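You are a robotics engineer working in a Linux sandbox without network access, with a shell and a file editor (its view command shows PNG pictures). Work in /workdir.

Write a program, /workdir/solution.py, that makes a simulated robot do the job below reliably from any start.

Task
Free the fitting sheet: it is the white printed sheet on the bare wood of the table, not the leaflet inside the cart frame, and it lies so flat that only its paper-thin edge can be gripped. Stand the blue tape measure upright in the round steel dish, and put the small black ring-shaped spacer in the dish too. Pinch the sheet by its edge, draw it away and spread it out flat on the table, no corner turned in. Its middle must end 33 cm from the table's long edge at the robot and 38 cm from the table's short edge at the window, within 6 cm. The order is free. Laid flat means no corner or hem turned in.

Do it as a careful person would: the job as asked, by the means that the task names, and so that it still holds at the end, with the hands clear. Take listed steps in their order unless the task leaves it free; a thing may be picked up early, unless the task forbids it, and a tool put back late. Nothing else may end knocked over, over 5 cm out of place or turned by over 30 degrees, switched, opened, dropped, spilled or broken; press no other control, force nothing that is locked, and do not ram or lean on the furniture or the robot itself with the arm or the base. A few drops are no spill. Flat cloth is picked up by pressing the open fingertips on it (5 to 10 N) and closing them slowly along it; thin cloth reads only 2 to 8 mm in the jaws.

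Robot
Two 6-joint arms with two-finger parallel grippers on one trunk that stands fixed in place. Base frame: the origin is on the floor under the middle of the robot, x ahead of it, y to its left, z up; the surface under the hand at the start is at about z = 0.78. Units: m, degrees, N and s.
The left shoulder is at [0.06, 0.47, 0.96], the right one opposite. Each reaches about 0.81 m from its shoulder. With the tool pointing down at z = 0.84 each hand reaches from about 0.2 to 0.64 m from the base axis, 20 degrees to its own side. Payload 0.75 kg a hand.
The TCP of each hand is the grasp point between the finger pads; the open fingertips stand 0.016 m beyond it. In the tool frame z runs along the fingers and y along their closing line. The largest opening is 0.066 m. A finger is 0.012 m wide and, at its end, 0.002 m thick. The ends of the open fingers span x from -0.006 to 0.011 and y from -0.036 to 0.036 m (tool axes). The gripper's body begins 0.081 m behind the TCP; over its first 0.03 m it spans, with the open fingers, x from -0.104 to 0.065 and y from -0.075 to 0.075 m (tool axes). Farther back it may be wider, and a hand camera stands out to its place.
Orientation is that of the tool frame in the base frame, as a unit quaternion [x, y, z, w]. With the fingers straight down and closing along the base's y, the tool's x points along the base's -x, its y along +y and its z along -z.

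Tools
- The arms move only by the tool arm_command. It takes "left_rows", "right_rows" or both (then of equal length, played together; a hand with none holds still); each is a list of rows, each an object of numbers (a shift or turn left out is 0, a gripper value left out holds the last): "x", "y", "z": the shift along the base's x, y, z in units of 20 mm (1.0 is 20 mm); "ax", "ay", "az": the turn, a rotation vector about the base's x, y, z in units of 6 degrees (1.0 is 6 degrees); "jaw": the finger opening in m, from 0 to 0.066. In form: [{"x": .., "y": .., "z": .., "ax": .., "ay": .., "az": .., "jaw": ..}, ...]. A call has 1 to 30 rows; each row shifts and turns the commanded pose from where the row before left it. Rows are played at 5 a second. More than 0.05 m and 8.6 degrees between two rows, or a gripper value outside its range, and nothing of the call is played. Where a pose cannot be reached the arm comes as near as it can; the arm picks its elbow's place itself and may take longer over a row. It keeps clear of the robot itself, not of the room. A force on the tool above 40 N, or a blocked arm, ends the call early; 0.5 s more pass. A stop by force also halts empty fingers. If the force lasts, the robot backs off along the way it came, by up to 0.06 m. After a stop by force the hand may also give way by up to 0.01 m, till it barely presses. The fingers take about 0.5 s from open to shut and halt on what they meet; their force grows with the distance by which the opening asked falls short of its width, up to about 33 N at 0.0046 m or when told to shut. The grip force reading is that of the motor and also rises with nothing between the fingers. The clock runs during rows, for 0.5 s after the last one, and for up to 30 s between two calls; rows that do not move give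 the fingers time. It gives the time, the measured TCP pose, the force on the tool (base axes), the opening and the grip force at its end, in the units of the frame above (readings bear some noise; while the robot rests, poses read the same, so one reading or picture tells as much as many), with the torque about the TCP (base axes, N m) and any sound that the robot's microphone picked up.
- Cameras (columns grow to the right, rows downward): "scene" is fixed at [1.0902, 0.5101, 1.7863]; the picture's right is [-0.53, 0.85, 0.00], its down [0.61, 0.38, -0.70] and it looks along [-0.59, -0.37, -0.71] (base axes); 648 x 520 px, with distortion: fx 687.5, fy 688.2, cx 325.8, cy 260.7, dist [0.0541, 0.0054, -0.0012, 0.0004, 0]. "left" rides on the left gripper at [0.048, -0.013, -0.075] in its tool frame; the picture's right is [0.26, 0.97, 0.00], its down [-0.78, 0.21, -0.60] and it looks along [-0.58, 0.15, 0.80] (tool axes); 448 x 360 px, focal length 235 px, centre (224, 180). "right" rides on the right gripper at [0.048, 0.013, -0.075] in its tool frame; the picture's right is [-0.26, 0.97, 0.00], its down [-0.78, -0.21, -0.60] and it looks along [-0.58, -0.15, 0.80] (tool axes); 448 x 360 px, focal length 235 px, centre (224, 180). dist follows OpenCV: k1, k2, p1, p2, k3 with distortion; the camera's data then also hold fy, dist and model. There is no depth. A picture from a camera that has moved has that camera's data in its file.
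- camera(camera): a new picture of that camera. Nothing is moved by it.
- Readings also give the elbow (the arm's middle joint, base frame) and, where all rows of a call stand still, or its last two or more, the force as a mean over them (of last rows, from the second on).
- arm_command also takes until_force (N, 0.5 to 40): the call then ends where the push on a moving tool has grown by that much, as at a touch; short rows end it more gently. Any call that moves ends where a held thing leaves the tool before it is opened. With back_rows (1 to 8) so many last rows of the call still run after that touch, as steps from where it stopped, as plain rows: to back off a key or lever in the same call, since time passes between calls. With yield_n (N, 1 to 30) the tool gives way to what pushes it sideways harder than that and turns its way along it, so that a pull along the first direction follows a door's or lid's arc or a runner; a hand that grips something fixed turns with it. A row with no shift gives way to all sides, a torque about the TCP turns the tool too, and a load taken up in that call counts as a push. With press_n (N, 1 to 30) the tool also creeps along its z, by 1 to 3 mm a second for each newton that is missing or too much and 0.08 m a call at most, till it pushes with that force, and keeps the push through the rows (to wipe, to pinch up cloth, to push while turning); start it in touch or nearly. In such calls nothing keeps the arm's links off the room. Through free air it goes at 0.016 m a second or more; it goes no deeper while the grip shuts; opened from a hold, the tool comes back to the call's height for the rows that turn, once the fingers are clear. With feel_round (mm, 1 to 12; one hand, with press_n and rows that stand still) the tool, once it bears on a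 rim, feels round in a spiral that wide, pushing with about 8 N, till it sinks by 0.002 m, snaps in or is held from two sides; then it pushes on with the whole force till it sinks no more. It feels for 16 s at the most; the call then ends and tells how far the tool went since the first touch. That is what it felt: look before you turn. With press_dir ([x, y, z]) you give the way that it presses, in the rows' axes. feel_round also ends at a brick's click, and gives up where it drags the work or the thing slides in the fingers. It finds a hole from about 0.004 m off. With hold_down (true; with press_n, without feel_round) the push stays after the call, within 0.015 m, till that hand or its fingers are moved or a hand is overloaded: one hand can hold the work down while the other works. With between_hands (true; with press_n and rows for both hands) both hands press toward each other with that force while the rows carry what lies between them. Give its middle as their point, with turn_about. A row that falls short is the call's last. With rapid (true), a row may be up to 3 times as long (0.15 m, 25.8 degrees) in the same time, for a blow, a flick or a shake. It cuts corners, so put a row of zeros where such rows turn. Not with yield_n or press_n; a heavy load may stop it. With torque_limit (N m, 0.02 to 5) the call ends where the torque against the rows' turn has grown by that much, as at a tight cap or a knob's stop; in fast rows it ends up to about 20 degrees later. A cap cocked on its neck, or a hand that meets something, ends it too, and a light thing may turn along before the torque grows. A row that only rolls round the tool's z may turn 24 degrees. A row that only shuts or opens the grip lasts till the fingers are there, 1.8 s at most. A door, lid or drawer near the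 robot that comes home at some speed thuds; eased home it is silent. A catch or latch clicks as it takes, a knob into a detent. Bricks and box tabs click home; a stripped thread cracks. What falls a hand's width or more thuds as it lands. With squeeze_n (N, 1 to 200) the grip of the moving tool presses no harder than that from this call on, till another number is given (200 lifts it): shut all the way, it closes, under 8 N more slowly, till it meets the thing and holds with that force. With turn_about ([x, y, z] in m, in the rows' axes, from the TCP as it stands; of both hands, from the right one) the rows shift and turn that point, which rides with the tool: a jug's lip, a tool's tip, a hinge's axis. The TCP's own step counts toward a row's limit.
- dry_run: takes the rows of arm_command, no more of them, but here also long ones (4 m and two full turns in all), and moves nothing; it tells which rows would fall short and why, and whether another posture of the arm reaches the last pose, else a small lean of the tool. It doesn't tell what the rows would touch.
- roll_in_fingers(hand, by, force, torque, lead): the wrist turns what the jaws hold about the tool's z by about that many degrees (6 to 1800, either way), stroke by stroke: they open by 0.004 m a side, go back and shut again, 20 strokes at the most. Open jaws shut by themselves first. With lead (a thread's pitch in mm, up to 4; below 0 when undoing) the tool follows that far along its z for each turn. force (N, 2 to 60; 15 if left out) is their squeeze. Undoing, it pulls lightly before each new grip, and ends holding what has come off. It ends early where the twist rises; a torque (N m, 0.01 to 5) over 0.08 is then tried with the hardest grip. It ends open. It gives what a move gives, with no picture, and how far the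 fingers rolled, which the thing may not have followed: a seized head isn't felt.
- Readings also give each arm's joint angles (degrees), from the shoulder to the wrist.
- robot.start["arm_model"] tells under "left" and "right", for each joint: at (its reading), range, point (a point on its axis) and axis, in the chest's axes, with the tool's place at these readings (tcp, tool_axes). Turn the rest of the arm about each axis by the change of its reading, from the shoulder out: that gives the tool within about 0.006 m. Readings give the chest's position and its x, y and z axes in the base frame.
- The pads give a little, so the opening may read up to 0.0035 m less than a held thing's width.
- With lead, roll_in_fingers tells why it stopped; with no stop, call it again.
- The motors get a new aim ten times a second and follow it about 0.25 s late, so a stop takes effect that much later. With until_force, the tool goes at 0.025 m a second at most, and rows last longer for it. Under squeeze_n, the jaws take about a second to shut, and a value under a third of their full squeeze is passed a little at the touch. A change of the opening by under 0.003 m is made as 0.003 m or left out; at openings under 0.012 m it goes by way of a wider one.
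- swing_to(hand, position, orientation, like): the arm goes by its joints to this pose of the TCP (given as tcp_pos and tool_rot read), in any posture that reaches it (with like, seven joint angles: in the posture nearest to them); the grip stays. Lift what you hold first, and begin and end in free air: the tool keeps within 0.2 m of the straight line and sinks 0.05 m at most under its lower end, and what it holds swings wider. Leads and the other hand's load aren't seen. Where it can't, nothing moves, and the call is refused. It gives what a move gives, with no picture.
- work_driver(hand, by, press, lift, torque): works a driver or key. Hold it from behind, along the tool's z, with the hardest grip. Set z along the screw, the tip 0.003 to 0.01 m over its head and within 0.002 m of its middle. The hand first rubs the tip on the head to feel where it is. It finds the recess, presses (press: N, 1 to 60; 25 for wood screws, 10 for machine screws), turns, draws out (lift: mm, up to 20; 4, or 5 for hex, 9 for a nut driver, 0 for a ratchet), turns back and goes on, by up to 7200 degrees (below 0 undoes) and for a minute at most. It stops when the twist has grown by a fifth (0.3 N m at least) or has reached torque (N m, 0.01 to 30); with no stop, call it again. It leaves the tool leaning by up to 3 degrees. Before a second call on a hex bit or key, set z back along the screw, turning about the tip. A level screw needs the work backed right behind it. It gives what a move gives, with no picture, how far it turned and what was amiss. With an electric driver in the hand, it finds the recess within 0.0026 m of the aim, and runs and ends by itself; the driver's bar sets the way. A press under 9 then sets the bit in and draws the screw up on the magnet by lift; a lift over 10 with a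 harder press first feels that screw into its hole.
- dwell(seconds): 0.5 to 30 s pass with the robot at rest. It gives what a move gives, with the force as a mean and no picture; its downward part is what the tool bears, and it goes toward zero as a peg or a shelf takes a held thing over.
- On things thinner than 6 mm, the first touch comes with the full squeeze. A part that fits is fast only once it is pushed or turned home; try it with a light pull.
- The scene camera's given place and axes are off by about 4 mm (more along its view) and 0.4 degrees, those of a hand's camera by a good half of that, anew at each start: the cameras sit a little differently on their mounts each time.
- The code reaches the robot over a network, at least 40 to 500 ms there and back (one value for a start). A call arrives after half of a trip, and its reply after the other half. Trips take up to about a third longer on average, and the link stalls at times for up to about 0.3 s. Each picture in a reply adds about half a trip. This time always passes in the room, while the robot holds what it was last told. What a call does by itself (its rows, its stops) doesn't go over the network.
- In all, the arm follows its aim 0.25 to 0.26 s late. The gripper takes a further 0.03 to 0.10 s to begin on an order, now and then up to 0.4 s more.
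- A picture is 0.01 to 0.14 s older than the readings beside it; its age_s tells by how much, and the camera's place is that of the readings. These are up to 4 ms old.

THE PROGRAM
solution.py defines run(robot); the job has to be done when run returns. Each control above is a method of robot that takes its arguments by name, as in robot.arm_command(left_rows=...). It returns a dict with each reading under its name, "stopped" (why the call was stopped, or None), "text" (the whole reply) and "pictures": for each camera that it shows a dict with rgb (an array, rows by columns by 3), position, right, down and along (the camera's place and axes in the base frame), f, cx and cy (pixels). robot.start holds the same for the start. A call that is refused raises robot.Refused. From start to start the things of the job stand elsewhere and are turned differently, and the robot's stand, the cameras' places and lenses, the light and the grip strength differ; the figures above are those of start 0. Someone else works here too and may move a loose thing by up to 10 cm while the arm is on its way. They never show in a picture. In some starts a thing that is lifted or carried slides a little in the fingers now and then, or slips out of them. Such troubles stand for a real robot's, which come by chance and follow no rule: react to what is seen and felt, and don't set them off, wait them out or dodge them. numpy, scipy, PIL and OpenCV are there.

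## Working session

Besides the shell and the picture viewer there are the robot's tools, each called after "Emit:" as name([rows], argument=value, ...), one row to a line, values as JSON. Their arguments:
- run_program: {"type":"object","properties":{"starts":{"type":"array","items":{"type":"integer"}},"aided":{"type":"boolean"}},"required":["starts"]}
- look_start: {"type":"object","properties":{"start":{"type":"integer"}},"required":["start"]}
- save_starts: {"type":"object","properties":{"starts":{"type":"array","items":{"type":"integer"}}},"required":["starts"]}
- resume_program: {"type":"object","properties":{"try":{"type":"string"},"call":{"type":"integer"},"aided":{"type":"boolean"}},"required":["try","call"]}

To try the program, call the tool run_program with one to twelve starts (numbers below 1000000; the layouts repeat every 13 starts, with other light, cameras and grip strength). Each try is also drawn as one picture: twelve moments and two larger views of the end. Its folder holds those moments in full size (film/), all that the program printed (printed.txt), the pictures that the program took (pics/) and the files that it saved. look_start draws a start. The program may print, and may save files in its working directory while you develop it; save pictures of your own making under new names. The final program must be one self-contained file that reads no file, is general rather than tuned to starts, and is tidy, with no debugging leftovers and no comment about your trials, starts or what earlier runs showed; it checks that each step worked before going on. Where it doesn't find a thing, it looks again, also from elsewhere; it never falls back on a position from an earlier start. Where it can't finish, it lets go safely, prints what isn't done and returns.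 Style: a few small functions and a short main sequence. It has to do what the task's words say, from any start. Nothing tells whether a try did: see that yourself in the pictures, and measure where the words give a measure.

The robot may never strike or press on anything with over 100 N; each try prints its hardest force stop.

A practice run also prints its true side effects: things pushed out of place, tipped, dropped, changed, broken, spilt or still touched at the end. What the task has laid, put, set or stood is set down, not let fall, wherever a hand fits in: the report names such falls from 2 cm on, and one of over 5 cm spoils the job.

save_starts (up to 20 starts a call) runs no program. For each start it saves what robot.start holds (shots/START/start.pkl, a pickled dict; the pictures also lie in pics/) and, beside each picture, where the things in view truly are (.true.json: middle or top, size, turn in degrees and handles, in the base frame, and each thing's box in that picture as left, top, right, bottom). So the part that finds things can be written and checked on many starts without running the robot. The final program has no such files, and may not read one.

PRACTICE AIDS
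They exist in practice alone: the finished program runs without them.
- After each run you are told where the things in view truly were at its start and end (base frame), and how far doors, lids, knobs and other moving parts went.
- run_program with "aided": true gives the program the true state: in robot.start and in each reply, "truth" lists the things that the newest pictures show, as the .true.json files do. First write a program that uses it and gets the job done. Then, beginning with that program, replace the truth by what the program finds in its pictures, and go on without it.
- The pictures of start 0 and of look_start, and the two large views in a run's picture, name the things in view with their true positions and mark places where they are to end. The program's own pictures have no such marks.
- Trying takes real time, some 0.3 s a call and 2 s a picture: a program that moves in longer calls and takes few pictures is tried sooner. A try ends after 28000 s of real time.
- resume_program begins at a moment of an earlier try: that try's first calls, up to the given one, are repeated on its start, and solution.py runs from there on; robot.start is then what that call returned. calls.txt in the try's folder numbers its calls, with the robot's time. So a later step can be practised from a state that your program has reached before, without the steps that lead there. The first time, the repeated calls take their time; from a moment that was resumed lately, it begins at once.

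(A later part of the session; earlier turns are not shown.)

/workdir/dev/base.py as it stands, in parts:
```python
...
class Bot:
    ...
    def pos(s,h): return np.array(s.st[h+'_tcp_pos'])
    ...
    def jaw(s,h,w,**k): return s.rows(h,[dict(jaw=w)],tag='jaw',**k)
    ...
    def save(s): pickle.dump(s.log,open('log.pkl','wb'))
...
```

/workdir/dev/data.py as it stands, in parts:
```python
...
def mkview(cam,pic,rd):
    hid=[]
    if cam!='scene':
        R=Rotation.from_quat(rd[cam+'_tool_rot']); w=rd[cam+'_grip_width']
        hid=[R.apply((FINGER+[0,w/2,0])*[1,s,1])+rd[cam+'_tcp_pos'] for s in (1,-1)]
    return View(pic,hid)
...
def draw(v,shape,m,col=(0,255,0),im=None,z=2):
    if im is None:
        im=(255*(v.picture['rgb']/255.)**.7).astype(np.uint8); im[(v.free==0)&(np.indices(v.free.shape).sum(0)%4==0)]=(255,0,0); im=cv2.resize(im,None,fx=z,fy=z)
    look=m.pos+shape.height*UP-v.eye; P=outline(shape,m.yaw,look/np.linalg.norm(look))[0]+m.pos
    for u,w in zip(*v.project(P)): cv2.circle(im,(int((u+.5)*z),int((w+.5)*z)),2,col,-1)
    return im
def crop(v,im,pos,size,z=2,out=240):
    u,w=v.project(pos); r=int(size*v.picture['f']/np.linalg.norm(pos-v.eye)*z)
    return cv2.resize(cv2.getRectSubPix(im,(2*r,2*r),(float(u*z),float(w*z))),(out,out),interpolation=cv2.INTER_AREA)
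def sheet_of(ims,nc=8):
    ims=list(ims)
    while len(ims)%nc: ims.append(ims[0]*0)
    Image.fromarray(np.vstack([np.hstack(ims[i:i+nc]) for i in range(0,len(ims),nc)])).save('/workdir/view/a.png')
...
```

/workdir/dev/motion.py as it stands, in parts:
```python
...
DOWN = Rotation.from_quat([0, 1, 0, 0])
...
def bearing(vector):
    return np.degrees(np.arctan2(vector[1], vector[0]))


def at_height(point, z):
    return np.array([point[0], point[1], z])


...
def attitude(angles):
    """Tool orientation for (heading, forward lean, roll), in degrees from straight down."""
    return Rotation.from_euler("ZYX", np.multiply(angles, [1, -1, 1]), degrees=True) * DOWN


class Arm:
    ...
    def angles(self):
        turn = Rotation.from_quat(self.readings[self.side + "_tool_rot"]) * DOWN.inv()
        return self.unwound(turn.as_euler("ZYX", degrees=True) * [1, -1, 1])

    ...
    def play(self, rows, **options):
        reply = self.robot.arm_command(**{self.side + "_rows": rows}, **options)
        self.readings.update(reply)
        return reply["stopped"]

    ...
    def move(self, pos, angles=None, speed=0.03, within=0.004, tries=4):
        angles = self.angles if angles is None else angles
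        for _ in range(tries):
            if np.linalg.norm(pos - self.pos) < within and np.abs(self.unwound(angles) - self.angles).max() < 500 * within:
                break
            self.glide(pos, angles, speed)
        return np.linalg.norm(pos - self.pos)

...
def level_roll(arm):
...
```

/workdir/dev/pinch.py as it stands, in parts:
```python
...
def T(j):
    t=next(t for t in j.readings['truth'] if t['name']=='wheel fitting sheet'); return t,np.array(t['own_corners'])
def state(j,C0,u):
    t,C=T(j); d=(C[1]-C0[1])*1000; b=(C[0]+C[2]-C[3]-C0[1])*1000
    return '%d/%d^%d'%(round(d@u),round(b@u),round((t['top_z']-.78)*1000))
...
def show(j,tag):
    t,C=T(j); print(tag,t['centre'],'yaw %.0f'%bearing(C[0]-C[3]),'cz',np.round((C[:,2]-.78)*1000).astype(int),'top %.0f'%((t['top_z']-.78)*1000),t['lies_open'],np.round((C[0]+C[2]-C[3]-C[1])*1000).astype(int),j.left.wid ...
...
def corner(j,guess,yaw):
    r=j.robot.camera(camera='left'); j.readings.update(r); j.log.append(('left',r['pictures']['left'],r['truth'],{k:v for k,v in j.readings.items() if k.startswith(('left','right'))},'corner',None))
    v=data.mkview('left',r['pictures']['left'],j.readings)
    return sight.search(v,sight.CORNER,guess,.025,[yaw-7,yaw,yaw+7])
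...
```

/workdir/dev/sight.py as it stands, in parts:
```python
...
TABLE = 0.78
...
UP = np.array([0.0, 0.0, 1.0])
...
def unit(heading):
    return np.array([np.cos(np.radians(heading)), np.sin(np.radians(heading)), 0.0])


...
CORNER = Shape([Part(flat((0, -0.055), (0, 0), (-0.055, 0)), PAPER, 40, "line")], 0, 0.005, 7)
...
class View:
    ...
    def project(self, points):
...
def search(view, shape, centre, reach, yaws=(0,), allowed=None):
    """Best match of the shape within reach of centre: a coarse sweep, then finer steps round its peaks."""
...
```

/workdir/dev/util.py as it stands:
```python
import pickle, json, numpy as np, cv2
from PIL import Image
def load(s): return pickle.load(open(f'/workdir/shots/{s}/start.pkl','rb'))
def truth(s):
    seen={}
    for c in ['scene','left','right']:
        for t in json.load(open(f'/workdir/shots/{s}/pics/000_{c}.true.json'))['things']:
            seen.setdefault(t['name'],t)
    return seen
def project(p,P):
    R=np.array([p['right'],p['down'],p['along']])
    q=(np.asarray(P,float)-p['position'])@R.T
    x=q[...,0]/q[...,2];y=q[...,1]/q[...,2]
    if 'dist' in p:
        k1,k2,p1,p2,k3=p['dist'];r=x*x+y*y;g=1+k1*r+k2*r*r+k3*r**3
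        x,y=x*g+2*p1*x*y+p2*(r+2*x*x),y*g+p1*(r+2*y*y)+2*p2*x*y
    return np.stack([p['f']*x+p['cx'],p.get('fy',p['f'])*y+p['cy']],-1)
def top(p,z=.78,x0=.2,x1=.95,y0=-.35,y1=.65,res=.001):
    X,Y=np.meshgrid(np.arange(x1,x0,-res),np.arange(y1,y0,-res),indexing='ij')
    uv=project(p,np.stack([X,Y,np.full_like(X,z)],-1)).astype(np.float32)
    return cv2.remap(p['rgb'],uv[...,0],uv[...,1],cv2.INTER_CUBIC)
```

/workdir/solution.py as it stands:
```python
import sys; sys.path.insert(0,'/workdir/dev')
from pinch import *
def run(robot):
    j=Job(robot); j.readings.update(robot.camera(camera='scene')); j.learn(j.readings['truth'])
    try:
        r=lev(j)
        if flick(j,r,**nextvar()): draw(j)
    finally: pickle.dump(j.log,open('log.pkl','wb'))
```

Emit:
resume_program(try="030_start3", call=131, aided=true)

```text
start 3: the program ran to its end; ended at 193 s after 28 calls; force stops 0; side effects: none; picture: runs/031_start3/film.png
truly, at the start (base frame, m): tape measure middle [0.367, 0.205, 0.814], turned 169.0 degrees; parts dish top [0.38, -0.19, 0.802], turned 90.0 degrees; wheel spacer middle [0.479, 0.034, 0.791], turned 86.0 degrees; wheel fitting sheet middle [0.415, 0.085, 0.78], its own corners [[0.533, -0.049, 0.78], [0.513, 0.234, 0.78], [0.297, 0.219, 0.78], [0.317, -0.064, 0.78]], 100% lying open; assembly table right end top [0.61, 0.09, 0.78], turned 90.0 degrees; steel parts dish middle [0.38, -0.19, 0.809], turned 90.0 degrees; lock nut middle [0.513, -0.268, 0.849], turned 90.0 degrees; tow handle middle [0.762, 0.35, 0.793], turned 90.0 degrees
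truly, at the end (base frame, m): tape measure middle [0.395, -0.184, 0.836], turned 90.0 degrees; parts dish top [0.38, -0.19, 0.802], turned 90.0 degrees; wheel spacer middle [0.352, -0.189, 0.813], turned 24.0 degrees; wheel fitting sheet middle [0.426, 0.109, 0.78], its own corners [[0.547, -0.022, 0.78], [0.52, 0.261, 0.78], [0.305, 0.24, 0.78], [0.332, -0.043, 0.78]], 100% lying open; assembly table right end top [0.61, 0.09, 0.78], turned 90.0 degrees; tow handle middle [0.762, 0.35, 0.793], turned 90.0 degrees; rubber mallet middle [0.9, 0.195, 0.809], turned -177.0 degrees; steel parts dish middle [0.38, -0.19, 0.809], turned 90.0 degrees; left rear strut middle [0.824, 0.069, 0.785], turned 123.0 degrees; lock nut middle [0.513, -0.268, 0.849], turned 90.0 degrees; right rear strut middle [0.845, -0.016, 0.785], turned -122.0 degrees
roll0 0.56
VAR op=.05
aim 2.0,-0.0 sc 0.92 37@-0:-1/-1^0 25@5:1/2^0 13@7:7/7^0 0@7:14/14^0 w 0.0 25.6 
 [0.426, 0.109, 0.78] yaw 6 cz [0 0 0 0] top 0 1.0 [0 0 0] 0.0
```

Emit:
resume_program(try="030_start11", call=143, aided=true)

```text
start 11: the program ran to its end; ended at 240 s after 51 calls; force stops 4, the hardest at 40 N; side effects: none; picture: runs/032_start11/film.png
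truly, at the start (base frame, m): tape measure middle [0.435, 0.221, 0.814], turned 177.0 degrees; parts dish top [0.38, -0.14, 0.802], turned 90.0 degrees; wheel spacer middle [0.332, 0.072, 0.791], turned 63.0 degrees; wheel fitting sheet middle [0.415, 0.135, 0.78], its own corners [[0.533, 0.001, 0.78], [0.513, 0.284, 0.78], [0.297, 0.269, 0.78], [0.317, -0.014, 0.78]], 100% lying open; assembly table right end top [0.61, 0.14, 0.78], turned 90.0 degrees; steel parts dish middle [0.38, -0.14, 0.809], turned 90.0 degrees; lock nut middle [0.513, -0.218, 0.849], turned 90.0 degrees
truly, at the end (base frame, m): tape measure middle [0.395, -0.132, 0.836], turned 91.0 degrees; parts dish top [0.38, -0.14, 0.802], turned 90.0 degrees; wheel fitting sheet middle [0.431, 0.146, 0.78], its own corners [[0.546, 0.01, 0.78], [0.531, 0.293, 0.78], [0.316, 0.282, 0.78], [0.331, -0.002, 0.78]], 100% lying open; assembly table right end top [0.61, 0.14, 0.78], turned 90.0 degrees; tow handle middle [0.762, 0.4, 0.793], turned 90.0 degrees; rubber mallet middle [0.9, 0.245, 0.809], turned -177.0 degrees; steel parts dish middle [0.38, -0.14, 0.809], turned 90.0 degrees; left rear strut middle [0.824, 0.119, 0.785], turned 123.0 degrees; lock nut middle [0.513, -0.218, 0.849], turned 90.0 degrees; right rear strut middle [0.845, 0.034, 0.785], turned -122.0 degrees
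roll0 -1.34
VAR op=.05
aim -0.1,2.4 2.1,2.8 -0.8,3.6 2.9,0.5 sc 0.91 38@0:4/4^0 26@6:8/8^0 13@8:12/12^0 0@8:19/19^0 w 0.0 26.1 
 [0.431, 0.146, 0.78] yaw 3 cz [0 0 0 0] top 0 1.0 [0 1 0] 0.0
```

Emit:
resume_program(try="030_start8", call=102, aided=true)

```text
start 8: the program ran to its end; ended at 195 s after 27 calls; force stops 0; side effects: none; picture: runs/033_start8/film.png
truly, at the start (base frame, m): tape measure middle [0.332, 0.044, 0.814], turned -81.0 degrees; parts dish top [0.38, -0.19, 0.802], turned 90.0 degrees; wheel spacer middle [0.429, 0.102, 0.791], turned 131.0 degrees; wheel fitting sheet middle [0.415, 0.085, 0.78], its own corners [[0.533, -0.049, 0.78], [0.513, 0.234, 0.78], [0.297, 0.219, 0.78], [0.317, -0.064, 0.78]], 100% lying open; assembly table right end top [0.61, 0.09, 0.78], turned 90.0 degrees; steel parts dish middle [0.38, -0.19, 0.809], turned 90.0 degrees; lock nut middle [0.512, -0.268, 0.849], turned 90.0 degrees
truly, at the end (base frame, m): tape measure middle [0.396, -0.182, 0.836], turned -90.0 degrees; parts dish top [0.38, -0.19, 0.802], turned 90.0 degrees; wheel spacer middle [0.353, -0.195, 0.813], turned 58.0 degrees; wheel fitting sheet middle [0.415, 0.095, 0.78], its own corners [[0.527, -0.045, 0.78], [0.52, 0.239, 0.78], [0.304, 0.234, 0.78], [0.311, -0.05, 0.78]], 100% lying open; assembly table right end top [0.61, 0.09, 0.78], turned 90.0 degrees; tow handle middle [0.763, 0.35, 0.793], turned 90.0 degrees; rubber mallet middle [0.9, 0.195, 0.809], turned -177.0 degrees; steel parts dish middle [0.38, -0.19, 0.809], turned 90.0 degrees; left rear strut middle [0.824, 0.069, 0.785], turned 123.0 degrees; lock nut middle [0.512, -0.268, 0.849], turned 90.0 degrees; right rear strut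 middle [0.845, -0.017, 0.785], turned -122.0 degrees
roll0 -0.36
VAR op=.05
aim -0.8,-0.2 sc 0.91 37@-0:0/1^0 25@6:2/2^0 12@7:8/8^0 0@7:16/16^0 w 0.0 23.1 
 [0.415, 0.095, 0.78] yaw 1 cz [0 0 0 0] top 0 1.0 [0 0 0] 0.0
```

```bash
cd /workdir && cat >> dev/pinch.py <<'E'
def flick(j,level,op=.046,out=.005,r0=-4.5,r1=7,rate=1.2,F=8,side=0,tilt=0,parts=5,dh=0,push=.003,along=0):
    a=j.left; t,C=T(j); yaw=bearing(C[0]-C[3]); c=at_height(C[0]+C[2]-C[3],TABLE)
    ang=np.array([yaw-45+dh,tilt,level+r0]); u=unit(ang[0]+90); f=unit(ang[0])
    tip=lambda: attitude(a.angles).apply([0,a.width/2,.016])
    a.jaw(op); a.move(c-u*(op/2-out)+UP*.045,ang); fix=np.zeros(3); E=[]
    m=corner(j,c,yaw); c=m.pos
    for k in range(4):
        want=c+u*out+f*side
        a.move(at_height(want-tip()+fix,TABLE+.027),ang,within=.001,tries=4)
        a.play([{'x':0.}]*10,press_n=F)
        m=corner(j,c,yaw); c=m.pos; e=at_height(a.pos+tip()-(c+u*out+f*side),0); E.append('%.1f,%.1f'%(e@u*1000,e@f*1000))
        if abs(e@f)<.0025 and abs(e@u)<.004 or k==3: break
        fix-=e; a.move(at_height(a.pos,TABLE+.03),ang,speed=.006,within=.003,tries=2)
    t,C0=T(j); S=[]
    def rep(st=None): S.append('%.0f@%.0f[%.0f,%.0f]%s%s'%(a.width*1000,a.angles[2]-level,(a.pos+tip()-c)@u*1000,(a.pos-c)@f*1000,state(j,C0,u),'!' if st else ''))
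    for k in range(5):
        d=(a.pos+tip()-c)@u+push
        if d<.001: break
        s=-u*d/.02/3; a.play([{'x':float(s[0]),'y':float(s[1])}]*3)
    rep()
    n=int(op/.0031); W=np.linspace(op,0,n+1)[1:]; R=np.diff(np.minimum(r0+rate*np.arange(n+1),r1))
    for idx in np.array_split(np.arange(n),parts):
        rep(a.play([{'jaw':float(W[i]),'ax':float(f[0]*R[i]/6),'ay':float(f[1]*R[i]/6)} for i in idx]))
    a.play([{'jaw':0.}]*3)
    a.move(at_height(a.pos,TABLE+.03),speed=.005,within=.004,tries=3)
    t,C=T(j); held=a.width>.0005; corner(j,c,yaw)
    print('aim',*E,'|',*S,'w',a.width,a.force,'HELD' if held else ''); show(j,'')
    return held
E
printf 'op=.046\nop=.046\nop=.046\n' > dev/queue.txt
```

```text
(no output)
```

Emit:
resume_program(try="030_start3", call=131, aided=true)

```text
start 3: the program ran to its end; ended at 210 s after 41 calls; force stops 0; side effects: none; picture: runs/034_start3/film.png
truly, at the start (base frame, m): tape measure middle [0.367, 0.205, 0.814], turned 169.0 degrees; parts dish top [0.38, -0.19, 0.802], turned 90.0 degrees; wheel spacer middle [0.479, 0.034, 0.791], turned 86.0 degrees; wheel fitting sheet middle [0.415, 0.085, 0.78], its own corners [[0.533, -0.049, 0.78], [0.513, 0.234, 0.78], [0.297, 0.219, 0.78], [0.317, -0.064, 0.78]], 100% lying open; assembly table right end top [0.61, 0.09, 0.78], turned 90.0 degrees; steel parts dish middle [0.38, -0.19, 0.809], turned 90.0 degrees; lock nut middle [0.513, -0.268, 0.849], turned 90.0 degrees; tow handle middle [0.762, 0.35, 0.793], turned 90.0 degrees
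truly, at the end (base frame, m): tape measure middle [0.395, -0.184, 0.836], turned 90.0 degrees; parts dish top [0.38, -0.19, 0.802], turned 90.0 degrees; wheel spacer middle [0.352, -0.189, 0.813], turned 24.0 degrees; wheel fitting sheet middle [0.587, 0.074, 0.781], its own corners [[0.711, -0.054, 0.781], [0.671, 0.217, 0.78], [0.463, 0.203, 0.78], [0.496, -0.079, 0.78]], 100% lying open; tow handle middle [0.762, 0.35, 0.793], turned 90.0 degrees; rubber mallet middle [0.9, 0.195, 0.809], turned -177.0 degrees; left rear strut middle [0.824, 0.069, 0.785], turned 123.0 degrees; right rear strut middle [0.845, -0.016, 0.785], turned -122.0 degrees; steel parts dish middle [0.38, -0.19, 0.809], turned 90.0 degrees; lock nut middle [0.513, -0.268, 0.849], turned 90.0 degrees
roll0 0.56
VAR op=.046
aim 1.5,0.8 | 47@-3[-3,3]-3/-2^0 36@-1[-22,5]-22/-20^6 25@3[-32,6]-32/-19^15 15@6[-40,6]-38/-17^17 7@7[-45,6]-44/-14^18 2@7[-46,6]-46/-10^18 w 0.0015 33.1 HELD
 [0.406, 0.094, 0.781] yaw 1 cz [ 0 11  0  0] top 29 1.0 [ 25  29 -11] 0.0015
drawn 24 [0.59, 0.081, 0.784] yaw 6 cz [19 15  0  0] top 37 1.0 [22 29  4] 0.0015
end [0.587, 0.074, 0.781] yaw 7 cz [1 0 0 0] top 18 1.0 [ 7 11  1] 0.0396
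```

Emit:
resume_program(try="030_start11", call=143, aided=true)

```text
start 11: the program ran to its end; ended at 220 s after 32 calls; force stops 0; side effects: none; picture: runs/035_start11/film.png
truly, at the start (base frame, m): tape measure middle [0.435, 0.221, 0.814], turned 177.0 degrees; parts dish top [0.38, -0.14, 0.802], turned 90.0 degrees; wheel spacer middle [0.332, 0.072, 0.791], turned 63.0 degrees; wheel fitting sheet middle [0.415, 0.135, 0.78], its own corners [[0.533, 0.001, 0.78], [0.513, 0.284, 0.78], [0.297, 0.269, 0.78], [0.317, -0.014, 0.78]], 100% lying open; assembly table right end top [0.61, 0.14, 0.78], turned 90.0 degrees; steel parts dish middle [0.38, -0.14, 0.809], turned 90.0 degrees; lock nut middle [0.513, -0.218, 0.849], turned 90.0 degrees
truly, at the end (base frame, m): tape measure middle [0.395, -0.132, 0.836], turned 91.0 degrees; parts dish top [0.38, -0.14, 0.802], turned 90.0 degrees; wheel fitting sheet middle [0.423, 0.136, 0.78], its own corners [[0.539, 0.001, 0.78], [0.523, 0.284, 0.78], [0.308, 0.272, 0.78], [0.324, -0.012, 0.78]], 100% lying open; assembly table right end top [0.61, 0.14, 0.78], turned 90.0 degrees; tow handle middle [0.762, 0.4, 0.793], turned 90.0 degrees; rubber mallet middle [0.9, 0.245, 0.809], turned -177.0 degrees; steel parts dish middle [0.38, -0.14, 0.809], turned 90.0 degrees; left rear strut middle [0.824, 0.119, 0.785], turned 123.0 degrees; lock nut middle [0.513, -0.218, 0.849], turned 90.0 degrees; right rear strut middle [0.845, 0.034, 0.785], turned -122.0 degrees
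roll0 -1.47
VAR op=.046
aim -1.1,2.1 | 45@-3[-3,3]-7/-7^0 36@-0[-11,2]-7/-6^0 26@3[-18,3]-5/-6^0 16@7[-24,4]-3/-3^0 7@8[-29,4]1/0^0 0@8[-32,3]5/5^0 w 0.0 26.0 
 [0.423, 0.136, 0.78] yaw 3 cz [0 0 0 0] top 0 1.0 [0 1 0] 0.0
```

```bash
cd /workdir/dev && cat > t2.py <<'E'
from data import *
from scipy.optimize import least_squares
from motion import DOWN
# sheet print landmarks are not known; use right angle of the corner + plank direction as a check
ims=[]
for run in ['034_start3','035_start11','033_start8']:
    for e in pickle.load(open(f'../runs/{run}/log.pkl','rb'))[:3]:
        cam,pic,T,rd=e[:4]; t=next(t for t in T if t['name']=='wheel fitting sheet'); C=np.array(t['own_corners'])
        yaw=np.degrees(np.arctan2(*(C[0]-C[3])[1::-1])); v=mkview(cam,pic,rd); m=search(v,CORNER,C[1],.025,[yaw-7,yaw,yaw+7])
        print(run,np.round((m.pos-C[1])*1000,1),round(m.yaw-yaw,1),round(m.score,2),rd['left_tcp_pos'],rd['left_joint angles'])
        im=draw(v,CORNER,m,z=1)
        R=Rotation.from_quat(rd['left_tool_rot']); w=rd['left_grip_width']
        for x in(-.006,0,.006):
            for s in(1,-1):
                u,k=v.project(R.apply([x,s*w/2,.016])+rd['left_tcp_pos']); cv2.circle(im,(int(u),int(k)),1,(255,255,0),-1)
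        ims.append(im)
sheet_of(ims,3)
E
python3 t2.py; grep -n "" ../runs/030_start11/printed.txt | head -5
```

```text
034_start3 [-0.3  2.8  0. ] 0.0 0.91 [0.5002, 0.2328, 0.8259] [26.7, 38.5, 0.0, 77.7, 4.4, 64.6, -14.2]
034_start3 [-0.3  2.5  0. ] 0.4 0.91 [0.5039, 0.2371, 0.7971] [26.2, 41.5, 0.0, 78.2, 4.3, 61.3, -14.5]
034_start3 [-12.2  21.9   0. ] -12.7 0.44 [0.4861, 0.2082, 0.8081] [34.6, 39.0, 0.0, 80.9, -8.9, 59.2, -0.1]
035_start11 [-10.3   9.1   0. ] 10.1 0.9 [0.5024, 0.2713, 0.8255] [22.0, 36.5, 0.0, 81.7, 6.1, 63.7, -21.4]
035_start11 [-6.9 10.9  0. ] 11.8 0.9 [0.501, 0.2795, 0.7995] [21.0, 37.2, 0.0, 86.2, 6.8, 56.6, -23.5]
035_start11 [-14.7  18.1   0. ] 11.8 0.71 [0.4906, 0.2676, 0.8075] [27.7, 34.2, 0.0, 90.2, -7.5, 53.0, -9.0]
033_start8 [-0.9  3.1  0. ] 2.6 0.91 [0.4971, 0.2107, 0.8283] [27.9, 40.0, 0.0, 74.6, 7.6, 66.7, -17.8]
033_start8 [0.3 4.1 0. ] 3.1 0.91 [0.4968, 0.2176, 0.7991] [27.5, 42.2, 0.0, 76.6, 7.3, 62.7, -18.2]
033_start8 [-2.5  5.9  0. ] 3.1 0.68 [0.4975, 0.215, 0.807] [32.8, 39.9, 0.0, 79.3, -7.7, 59.4, -6.5]
1:STOP 19.8  the force on the tool
2:STOP 22.6  the force on the tool
3:STOP 41.8  the force on the tool
4:STOP 44.7  the force on the tool
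5:set 9 l t=86 [0.396, 0.014, 0.814] 87.0 0
```

View /workdir/view/a.png

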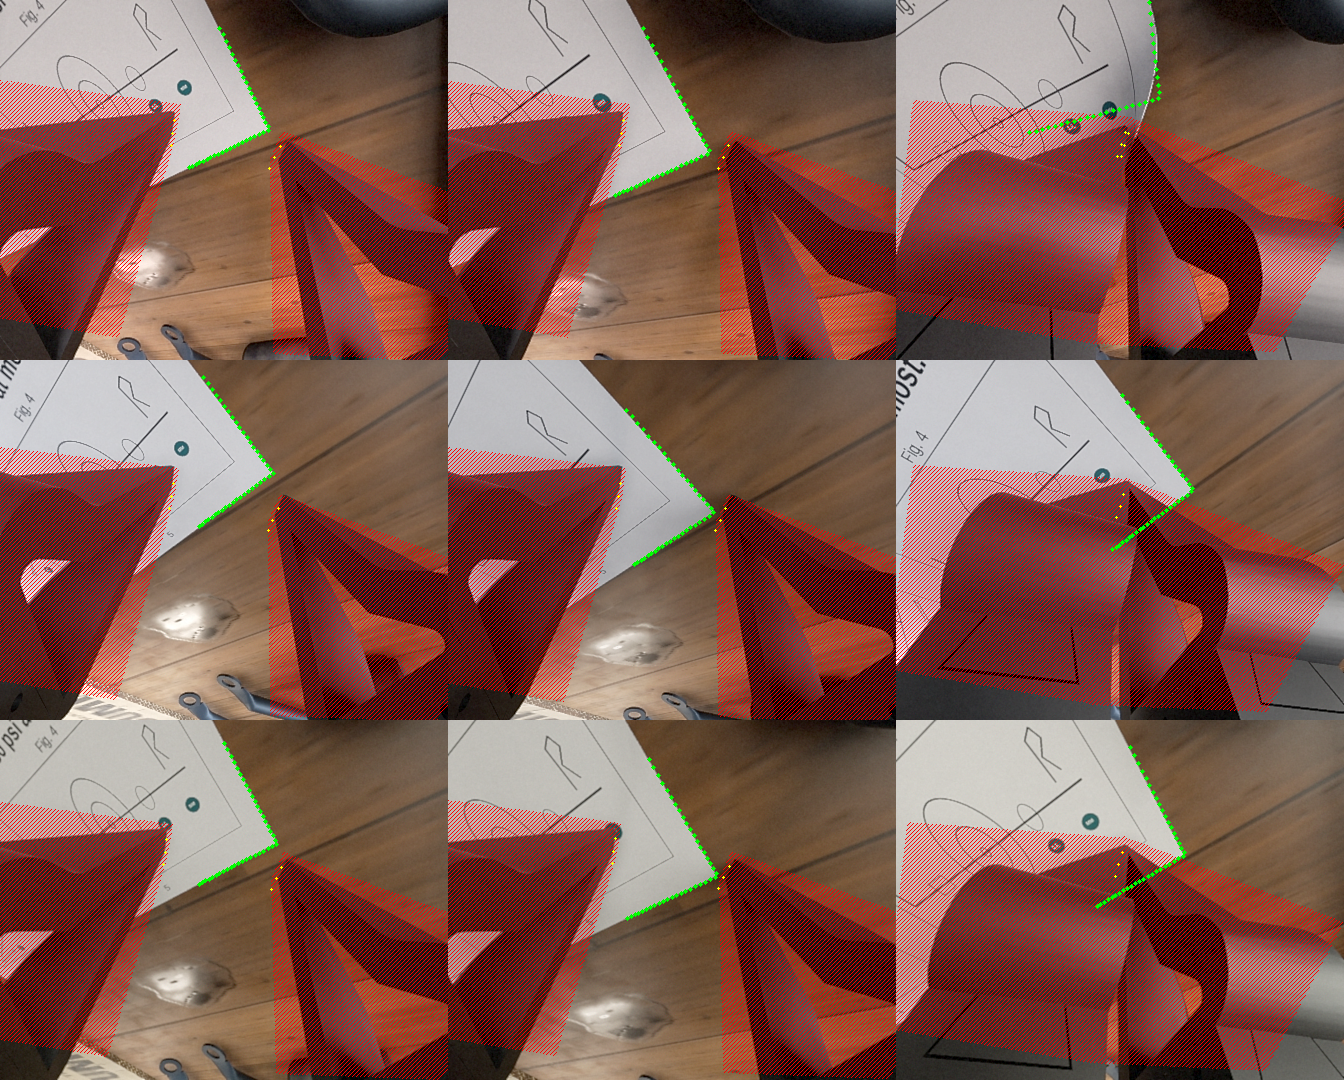

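```bash
cd /workdir && cat >> dev/pinch.py <<'E'
def flick(j,level,op=.040,out=.003,r0=-3,r1=7,rate=.7,F=12,side=0,tilt=0,parts=4,dh=0,push=None,follow=0):
    a=j.left; t,C=T(j); yaw=bearing(C[0]-C[3]); c=at_height(C[0]+C[2]-C[3],j.zt)
    ang=np.array([yaw-45+dh,tilt,level+r0]); u=unit(ang[0]+90); f=unit(ang[0])
    tip=lambda: attitude(a.angles).apply([0,a.width/2,.016])
    a.jaw(op); a.move(c-u*(op/2-out)+UP*.045,ang); fix=np.zeros(3); E=[]
    m=corner(j,c,yaw); ang[0]=m.yaw-45+dh; a.move(m.pos-u*(op/2-out)+UP*.03,ang,within=.002); m=corner(j,m.pos,m.yaw); c=m.pos
    U=unit(ang[0]+90); Fw=unit(ang[0])
    for k in range(5):
        want=c+U*out+Fw*side
        a.move(at_height(want-tip()+fix,j.zt+.025),ang,within=.001,tries=4)
        a.play([{'x':0.}]*10,press_n=F)
        m=corner(j,c,m.yaw); c=m.pos; e=at_height(a.pos+tip()-(c+U*out+Fw*side),0); E.append('%.1f,%.1f'%(e@U*1000,e@Fw*1000))
        if abs(e@Fw)<.002 and -.002<e@U<.002 or k==4: break
        fix-=e*.8; a.move(at_height(a.pos,j.zt+.028),ang,speed=.006,within=.003,tries=2)
    t,C0=T(j); S=[]
    def rep(st=None): S.append('%.0f@%.1f[%.0f,%.0f]%s%s'%(a.width*1000,a.angles[2]-level,(a.pos+tip()-c)@U*1000,(a.pos-c)@Fw*1000,state(j,C0,u),'!' if st else ''))
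    rep()
    n=int(op/.0031); W=np.linspace(op,0,n+1)[1:]; R=np.diff(np.minimum(r0+rate*np.arange(n+1),r1))
    for idx in np.array_split(np.arange(n),parts):
        rep(a.play([{'jaw':float(W[i]),'ax':float(Fw[0]*R[i]/6),'ay':float(Fw[1]*R[i]/6),'x':float(-u[0]*follow/.02),'y':float(-u[1]*follow/.02)} for i in idx]))
    a.play([{'jaw':0.}]*3)
    a.move(at_height(a.pos,j.zt+.03),speed=.005,within=.004,tries=3)
    t,C=T(j); held=a.width>.0005; corner(j,c,yaw)
    print('dyaw %.0f aim'%(m.yaw-yaw),*E,'|',*S,'w',a.width,a.force,'HELD' if held else ''); show(j,'')
    return held
def lev(j,tilt=0):
    a=j.left; t,C=T(j); yaw=bearing(C[0]-C[3]); a.jaw(OPEN); spot=C[1]+unit(yaw)*.045
    a.move(at_height(C[1],TABLE+.06),(yaw-45,tilt,0)); m=corner(j,at_height(C[1],TABLE),yaw); h=m.yaw-45
    a.move(at_height(m.pos+unit(yaw)*.045,TABLE+.03),(h,tilt,0))
    r=level_roll(a); j.zt=a.pos[2]+attitude(a.angles-[0,0,r]).apply([0,.035,.016])[2]
    a.move(a.pos+UP*.03,(h,tilt,r),within=.01); print('roll0 %.2f zt %.4f'%(r,j.zt)); return r
E
sed -i 's/        if flick(j,r,\*\*nextvar()): draw(j)/        if flick(j,r,**nextvar()): j.left.jaw(.04); j.left.glide(j.left.pos+[0.02,0.02,.06],j.left.angles); show(j,"end")/' solution.py
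printf 'F=12\nF=12\nF=12\nF=12\n' > dev/queue.txt
```

```text
(no output)
```

Emit:
resume_program(try="030_start3", call=131, aided=true)

```text
start 3: the program ran to its end; ended at 199 s after 37 calls; force stops 0; side effects: none; picture: runs/036_start3/film.png
truly, at the start (base frame, m): tape measure middle [0.367, 0.205, 0.814], turned 169.0 degrees; parts dish top [0.38, -0.19, 0.802], turned 90.0 degrees; wheel spacer middle [0.479, 0.034, 0.791], turned 86.0 degrees; wheel fitting sheet middle [0.415, 0.085, 0.78], its own corners [[0.533, -0.049, 0.78], [0.513, 0.234, 0.78], [0.297, 0.219, 0.78], [0.317, -0.064, 0.78]], 100% lying open; assembly table right end top [0.61, 0.09, 0.78], turned 90.0 degrees; steel parts dish middle [0.38, -0.19, 0.809], turned 90.0 degrees; lock nut middle [0.513, -0.268, 0.849], turned 90.0 degrees; tow handle middle [0.762, 0.35, 0.793], turned 90.0 degrees
truly, at the end (base frame, m): tape measure middle [0.395, -0.184, 0.836], turned 90.0 degrees; parts dish top [0.38, -0.19, 0.802], turned 90.0 degrees; wheel spacer middle [0.352, -0.189, 0.813], turned 24.0 degrees; wheel fitting sheet middle [0.405, 0.119, 0.78], its own corners [[0.502, -0.03, 0.78], [0.515, 0.251, 0.783], [0.308, 0.269, 0.78], [0.287, -0.014, 0.78]], 100% lying open; assembly table right end top [0.61, 0.09, 0.78], turned 90.0 degrees; tow handle middle [0.762, 0.35, 0.793], turned 90.0 degrees; rubber mallet middle [0.9, 0.195, 0.809], turned -177.0 degrees; steel parts dish middle [0.38, -0.19, 0.809], turned 90.0 degrees; left rear strut middle [0.824, 0.069, 0.785], turned 123.0 degrees; lock nut middle [0.513, -0.268, 0.849], turned 90.0 degrees; right rear strut middle [0.845, -0.016, 0.785], turned -122.0 degrees
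roll0 0.44 zt 0.7796
VAR F=12
STOP 191.7  the held thing left t
dyaw 1 aim 0.0,1.1 | 39@-2.7[3,1]0/0^0 30@-0.9[2,3]-1/0^0 20@1.0[-6,5]-8/-2^5! 10@2.8[-9,6]-2/6^5 0@5.0[-14,6]5/13^5 w 0.0 24.2 
 [0.405, 0.119, 0.78] yaw -4 cz [0 3 0 0] top 4 1.0 [ 8  2 -3] 0.0
```

Emit:
resume_program(try="030_start11", call=143, aided=true)

```text
start 11: the program ran to its end; ended at 255 s after 68 calls; force stops 0; side effects: none; picture: runs/037_start11/film.png
truly, at the start (base frame, m): tape measure middle [0.435, 0.221, 0.814], turned 177.0 degrees; parts dish top [0.38, -0.14, 0.802], turned 90.0 degrees; wheel spacer middle [0.332, 0.072, 0.791], turned 63.0 degrees; wheel fitting sheet middle [0.415, 0.135, 0.78], its own corners [[0.533, 0.001, 0.78], [0.513, 0.284, 0.78], [0.297, 0.269, 0.78], [0.317, -0.014, 0.78]], 100% lying open; assembly table right end top [0.61, 0.14, 0.78], turned 90.0 degrees; steel parts dish middle [0.38, -0.14, 0.809], turned 90.0 degrees; lock nut middle [0.513, -0.218, 0.849], turned 90.0 degrees
truly, at the end (base frame, m): tape measure middle [0.395, -0.132, 0.836], turned 91.0 degrees; parts dish top [0.38, -0.14, 0.802], turned 90.0 degrees; wheel fitting sheet middle [0.395, 0.162, 0.78], its own corners [[0.546, 0.066, 0.78], [0.447, 0.332, 0.78], [0.245, 0.257, 0.78], [0.344, -0.009, 0.78]], 100% lying open; assembly table right end top [0.61, 0.14, 0.78], turned 90.0 degrees; tow handle middle [0.754, 0.408, 0.793], turned 89.0 degrees; steel parts dish middle [0.38, -0.14, 0.809], turned 90.0 degrees; rubber mallet middle [0.9, 0.245, 0.809], turned -177.0 degrees; lock nut middle [0.513, -0.218, 0.849], turned 90.0 degrees; left rear strut middle [0.824, 0.119, 0.785], turned 123.0 degrees
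roll0 -1.49 zt 0.7804
VAR F=12
dyaw 25 aim 0.6,-3.2 1.9,8.3 0.6,18.9 -0.1,24.4 -1.7,4.1 | 40@-2.7[1,3]0/0^0 30@-1.2[-4,3]3/4^0 21@0.9[-9,4]8/9^0 10@3.2[-12,5]15/16^0 0@5.4[-15,4]21/21^0 w 0.0 26.4 
 [0.395, 0.162, 0.78] yaw 20 cz [0 0 0 0] top 0 1.0 [0 0 0] 0.0
```

Emit:
resume_program(try="030_start8", call=102, aided=true)

```text
start 8: the program ran to its end; ended at 201 s after 34 calls; force stops 0; side effects: none; picture: runs/038_start8/film.png
truly, at the start (base frame, m): tape measure middle [0.332, 0.044, 0.814], turned -81.0 degrees; parts dish top [0.38, -0.19, 0.802], turned 90.0 degrees; wheel spacer middle [0.429, 0.102, 0.791], turned 131.0 degrees; wheel fitting sheet middle [0.415, 0.085, 0.78], its own corners [[0.533, -0.049, 0.78], [0.513, 0.234, 0.78], [0.297, 0.219, 0.78], [0.317, -0.064, 0.78]], 100% lying open; assembly table right end top [0.61, 0.09, 0.78], turned 90.0 degrees; steel parts dish middle [0.38, -0.19, 0.809], turned 90.0 degrees; lock nut middle [0.512, -0.268, 0.849], turned 90.0 degrees
truly, at the end (base frame, m): tape measure middle [0.396, -0.182, 0.836], turned -90.0 degrees; parts dish top [0.38, -0.19, 0.802], turned 90.0 degrees; wheel spacer middle [0.353, -0.195, 0.813], turned 58.0 degrees; wheel fitting sheet middle [0.377, 0.124, 0.781], its own corners [[0.435, -0.045, 0.78], [0.512, 0.224, 0.783], [0.32, 0.293, 0.78], [0.23, 0.023, 0.778]], 100% lying open; assembly table right end top [0.61, 0.09, 0.78], turned 90.0 degrees; tow handle middle [0.763, 0.35, 0.793], turned 90.0 degrees; rubber mallet middle [0.9, 0.195, 0.809], turned -177.0 degrees; steel parts dish middle [0.38, -0.19, 0.809], turned 90.0 degrees; left rear strut middle [0.824, 0.069, 0.785], turned 123.0 degrees; lock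 nut middle [0.512, -0.268, 0.849], turned 90.0 degrees; right rear strut middle [0.845, -0.017, 0.785], turned -122.0 degrees
roll0 -0.26 zt 0.7801
VAR F=12
STOP 191.5  the held thing left t
dyaw 3 aim 0.3,1.6 | 39@-2.9[3,2]0/-1^0 28@-1.1[-1,4]0/2^4 20@0.9[-6,7]-9/0^5! 9@2.5[-12,8]-5/4^5 0@4.8[-16,8]-2/7^5 w 0.0 26.1 
 [0.377, 0.124, 0.781] yaw -18 cz [ 0  3  0 -2] top 4 1.0 [13  1 -1] 0.0
```

Emit:
resume_program(try="030_start4", call=131, aided=true)

```text
start 4: the program ran to its end; ended at 270 s after 70 calls; force stops 0; side effects: none; picture: runs/039_start4/film.png
truly, at the start (base frame, m): tape measure middle [0.485, 0.204, 0.814], turned 78.0 degrees; parts dish top [0.38, -0.09, 0.802], turned 90.0 degrees; wheel spacer middle [0.473, 0.061, 0.791], turned 145.0 degrees; wheel fitting sheet middle [0.415, 0.185, 0.78], its own corners [[0.533, 0.051, 0.78], [0.513, 0.334, 0.78], [0.297, 0.319, 0.78], [0.317, 0.036, 0.78]], 100% lying open; assembly table right end top [0.61, 0.19, 0.78], turned 90.0 degrees; steel parts dish middle [0.38, -0.09, 0.809], turned 90.0 degrees; lock nut middle [0.512, -0.168, 0.849], turned 90.0 degrees
truly, at the end (base frame, m): tape measure middle [0.393, -0.089, 0.836], turned 89.0 degrees; parts dish top [0.38, -0.09, 0.802], turned 90.0 degrees; wheel spacer middle [0.341, -0.088, 0.813], turned 63.0 degrees; wheel fitting sheet middle [0.399, 0.19, 0.781], its own corners [[0.512, 0.052, 0.78], [0.494, 0.323, 0.78], [0.286, 0.328, 0.78], [0.296, 0.044, 0.78]], 100% lying open; assembly table right end top [0.61, 0.19, 0.78], turned 90.0 degrees; tow handle middle [0.763, 0.45, 0.793], turned 90.0 degrees; rubber mallet middle [0.9, 0.295, 0.809], turned -177.0 degrees; steel parts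 dish middle [0.38, -0.09, 0.809], turned 90.0 degrees; left rear strut middle [0.824, 0.169, 0.785], turned 123.0 degrees; lock nut middle [0.512, -0.168, 0.849], turned 90.0 degrees; right rear strut middle [0.845, 0.083, 0.785], turned -122.0 degrees
roll0 -1.78 zt 0.7798
VAR F=12
STOP 260.8  the held thing left t
dyaw 3 aim 0.3,2.6 3.9,9.3 3.2,3.0 -1.8,-2.0 -0.3,0.2 | 40@-1.9[3,-1]0/-1^0 30@-0.4[-5,1]-2/3^11 20@1.7[-10,2]-8/7^18 9@3.7[-16,3]-21/14^23! 1@5.7[-18,4]-15/20^19 w 0.0014 28.4 HELD
 [0.408, 0.202, 0.781] yaw 1 cz [ 0 11  0  0] top 29 1.0 [ 25  29 -11] 0.0014
end [0.399, 0.19, 0.781] yaw 2 cz [0 0 0 0] top 18 1.0 [ 8 13  0] 0.0406
```

```bash
cd /workdir && ls runs/027_start1/film runs/034_start3/film | head -30; python3 - <<'E'
from PIL import Image
ims=[Image.open(f'/workdir/runs/{r}/film.png').crop((60,600,1220,1000)) for r in ('027_start1','034_start3')]
o=Image.new('RGB',(1160,800)); [o.paste(im,(0,400*i)) for i,im in enumerate(ims)]; o.save('/workdir/view/a.png')
E
```

```text
runs/027_start1/film:
00_151s.png
01_152s.png
02_152s.png
03_161s.png
04_161s.png
05_169s.png
06_169s.png
07_180s.png
08_180s.png
09_190s.png
10_190s.png
11_194s.png

runs/034_start3/film:
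00_160s.png
01_161s.png
02_161s.png
03_170s.png
04_170s.png
05_181s.png
06_181s.png
07_191s.png
08_191s.png
09_202s.png
10_202s.png
11_210s.png
```

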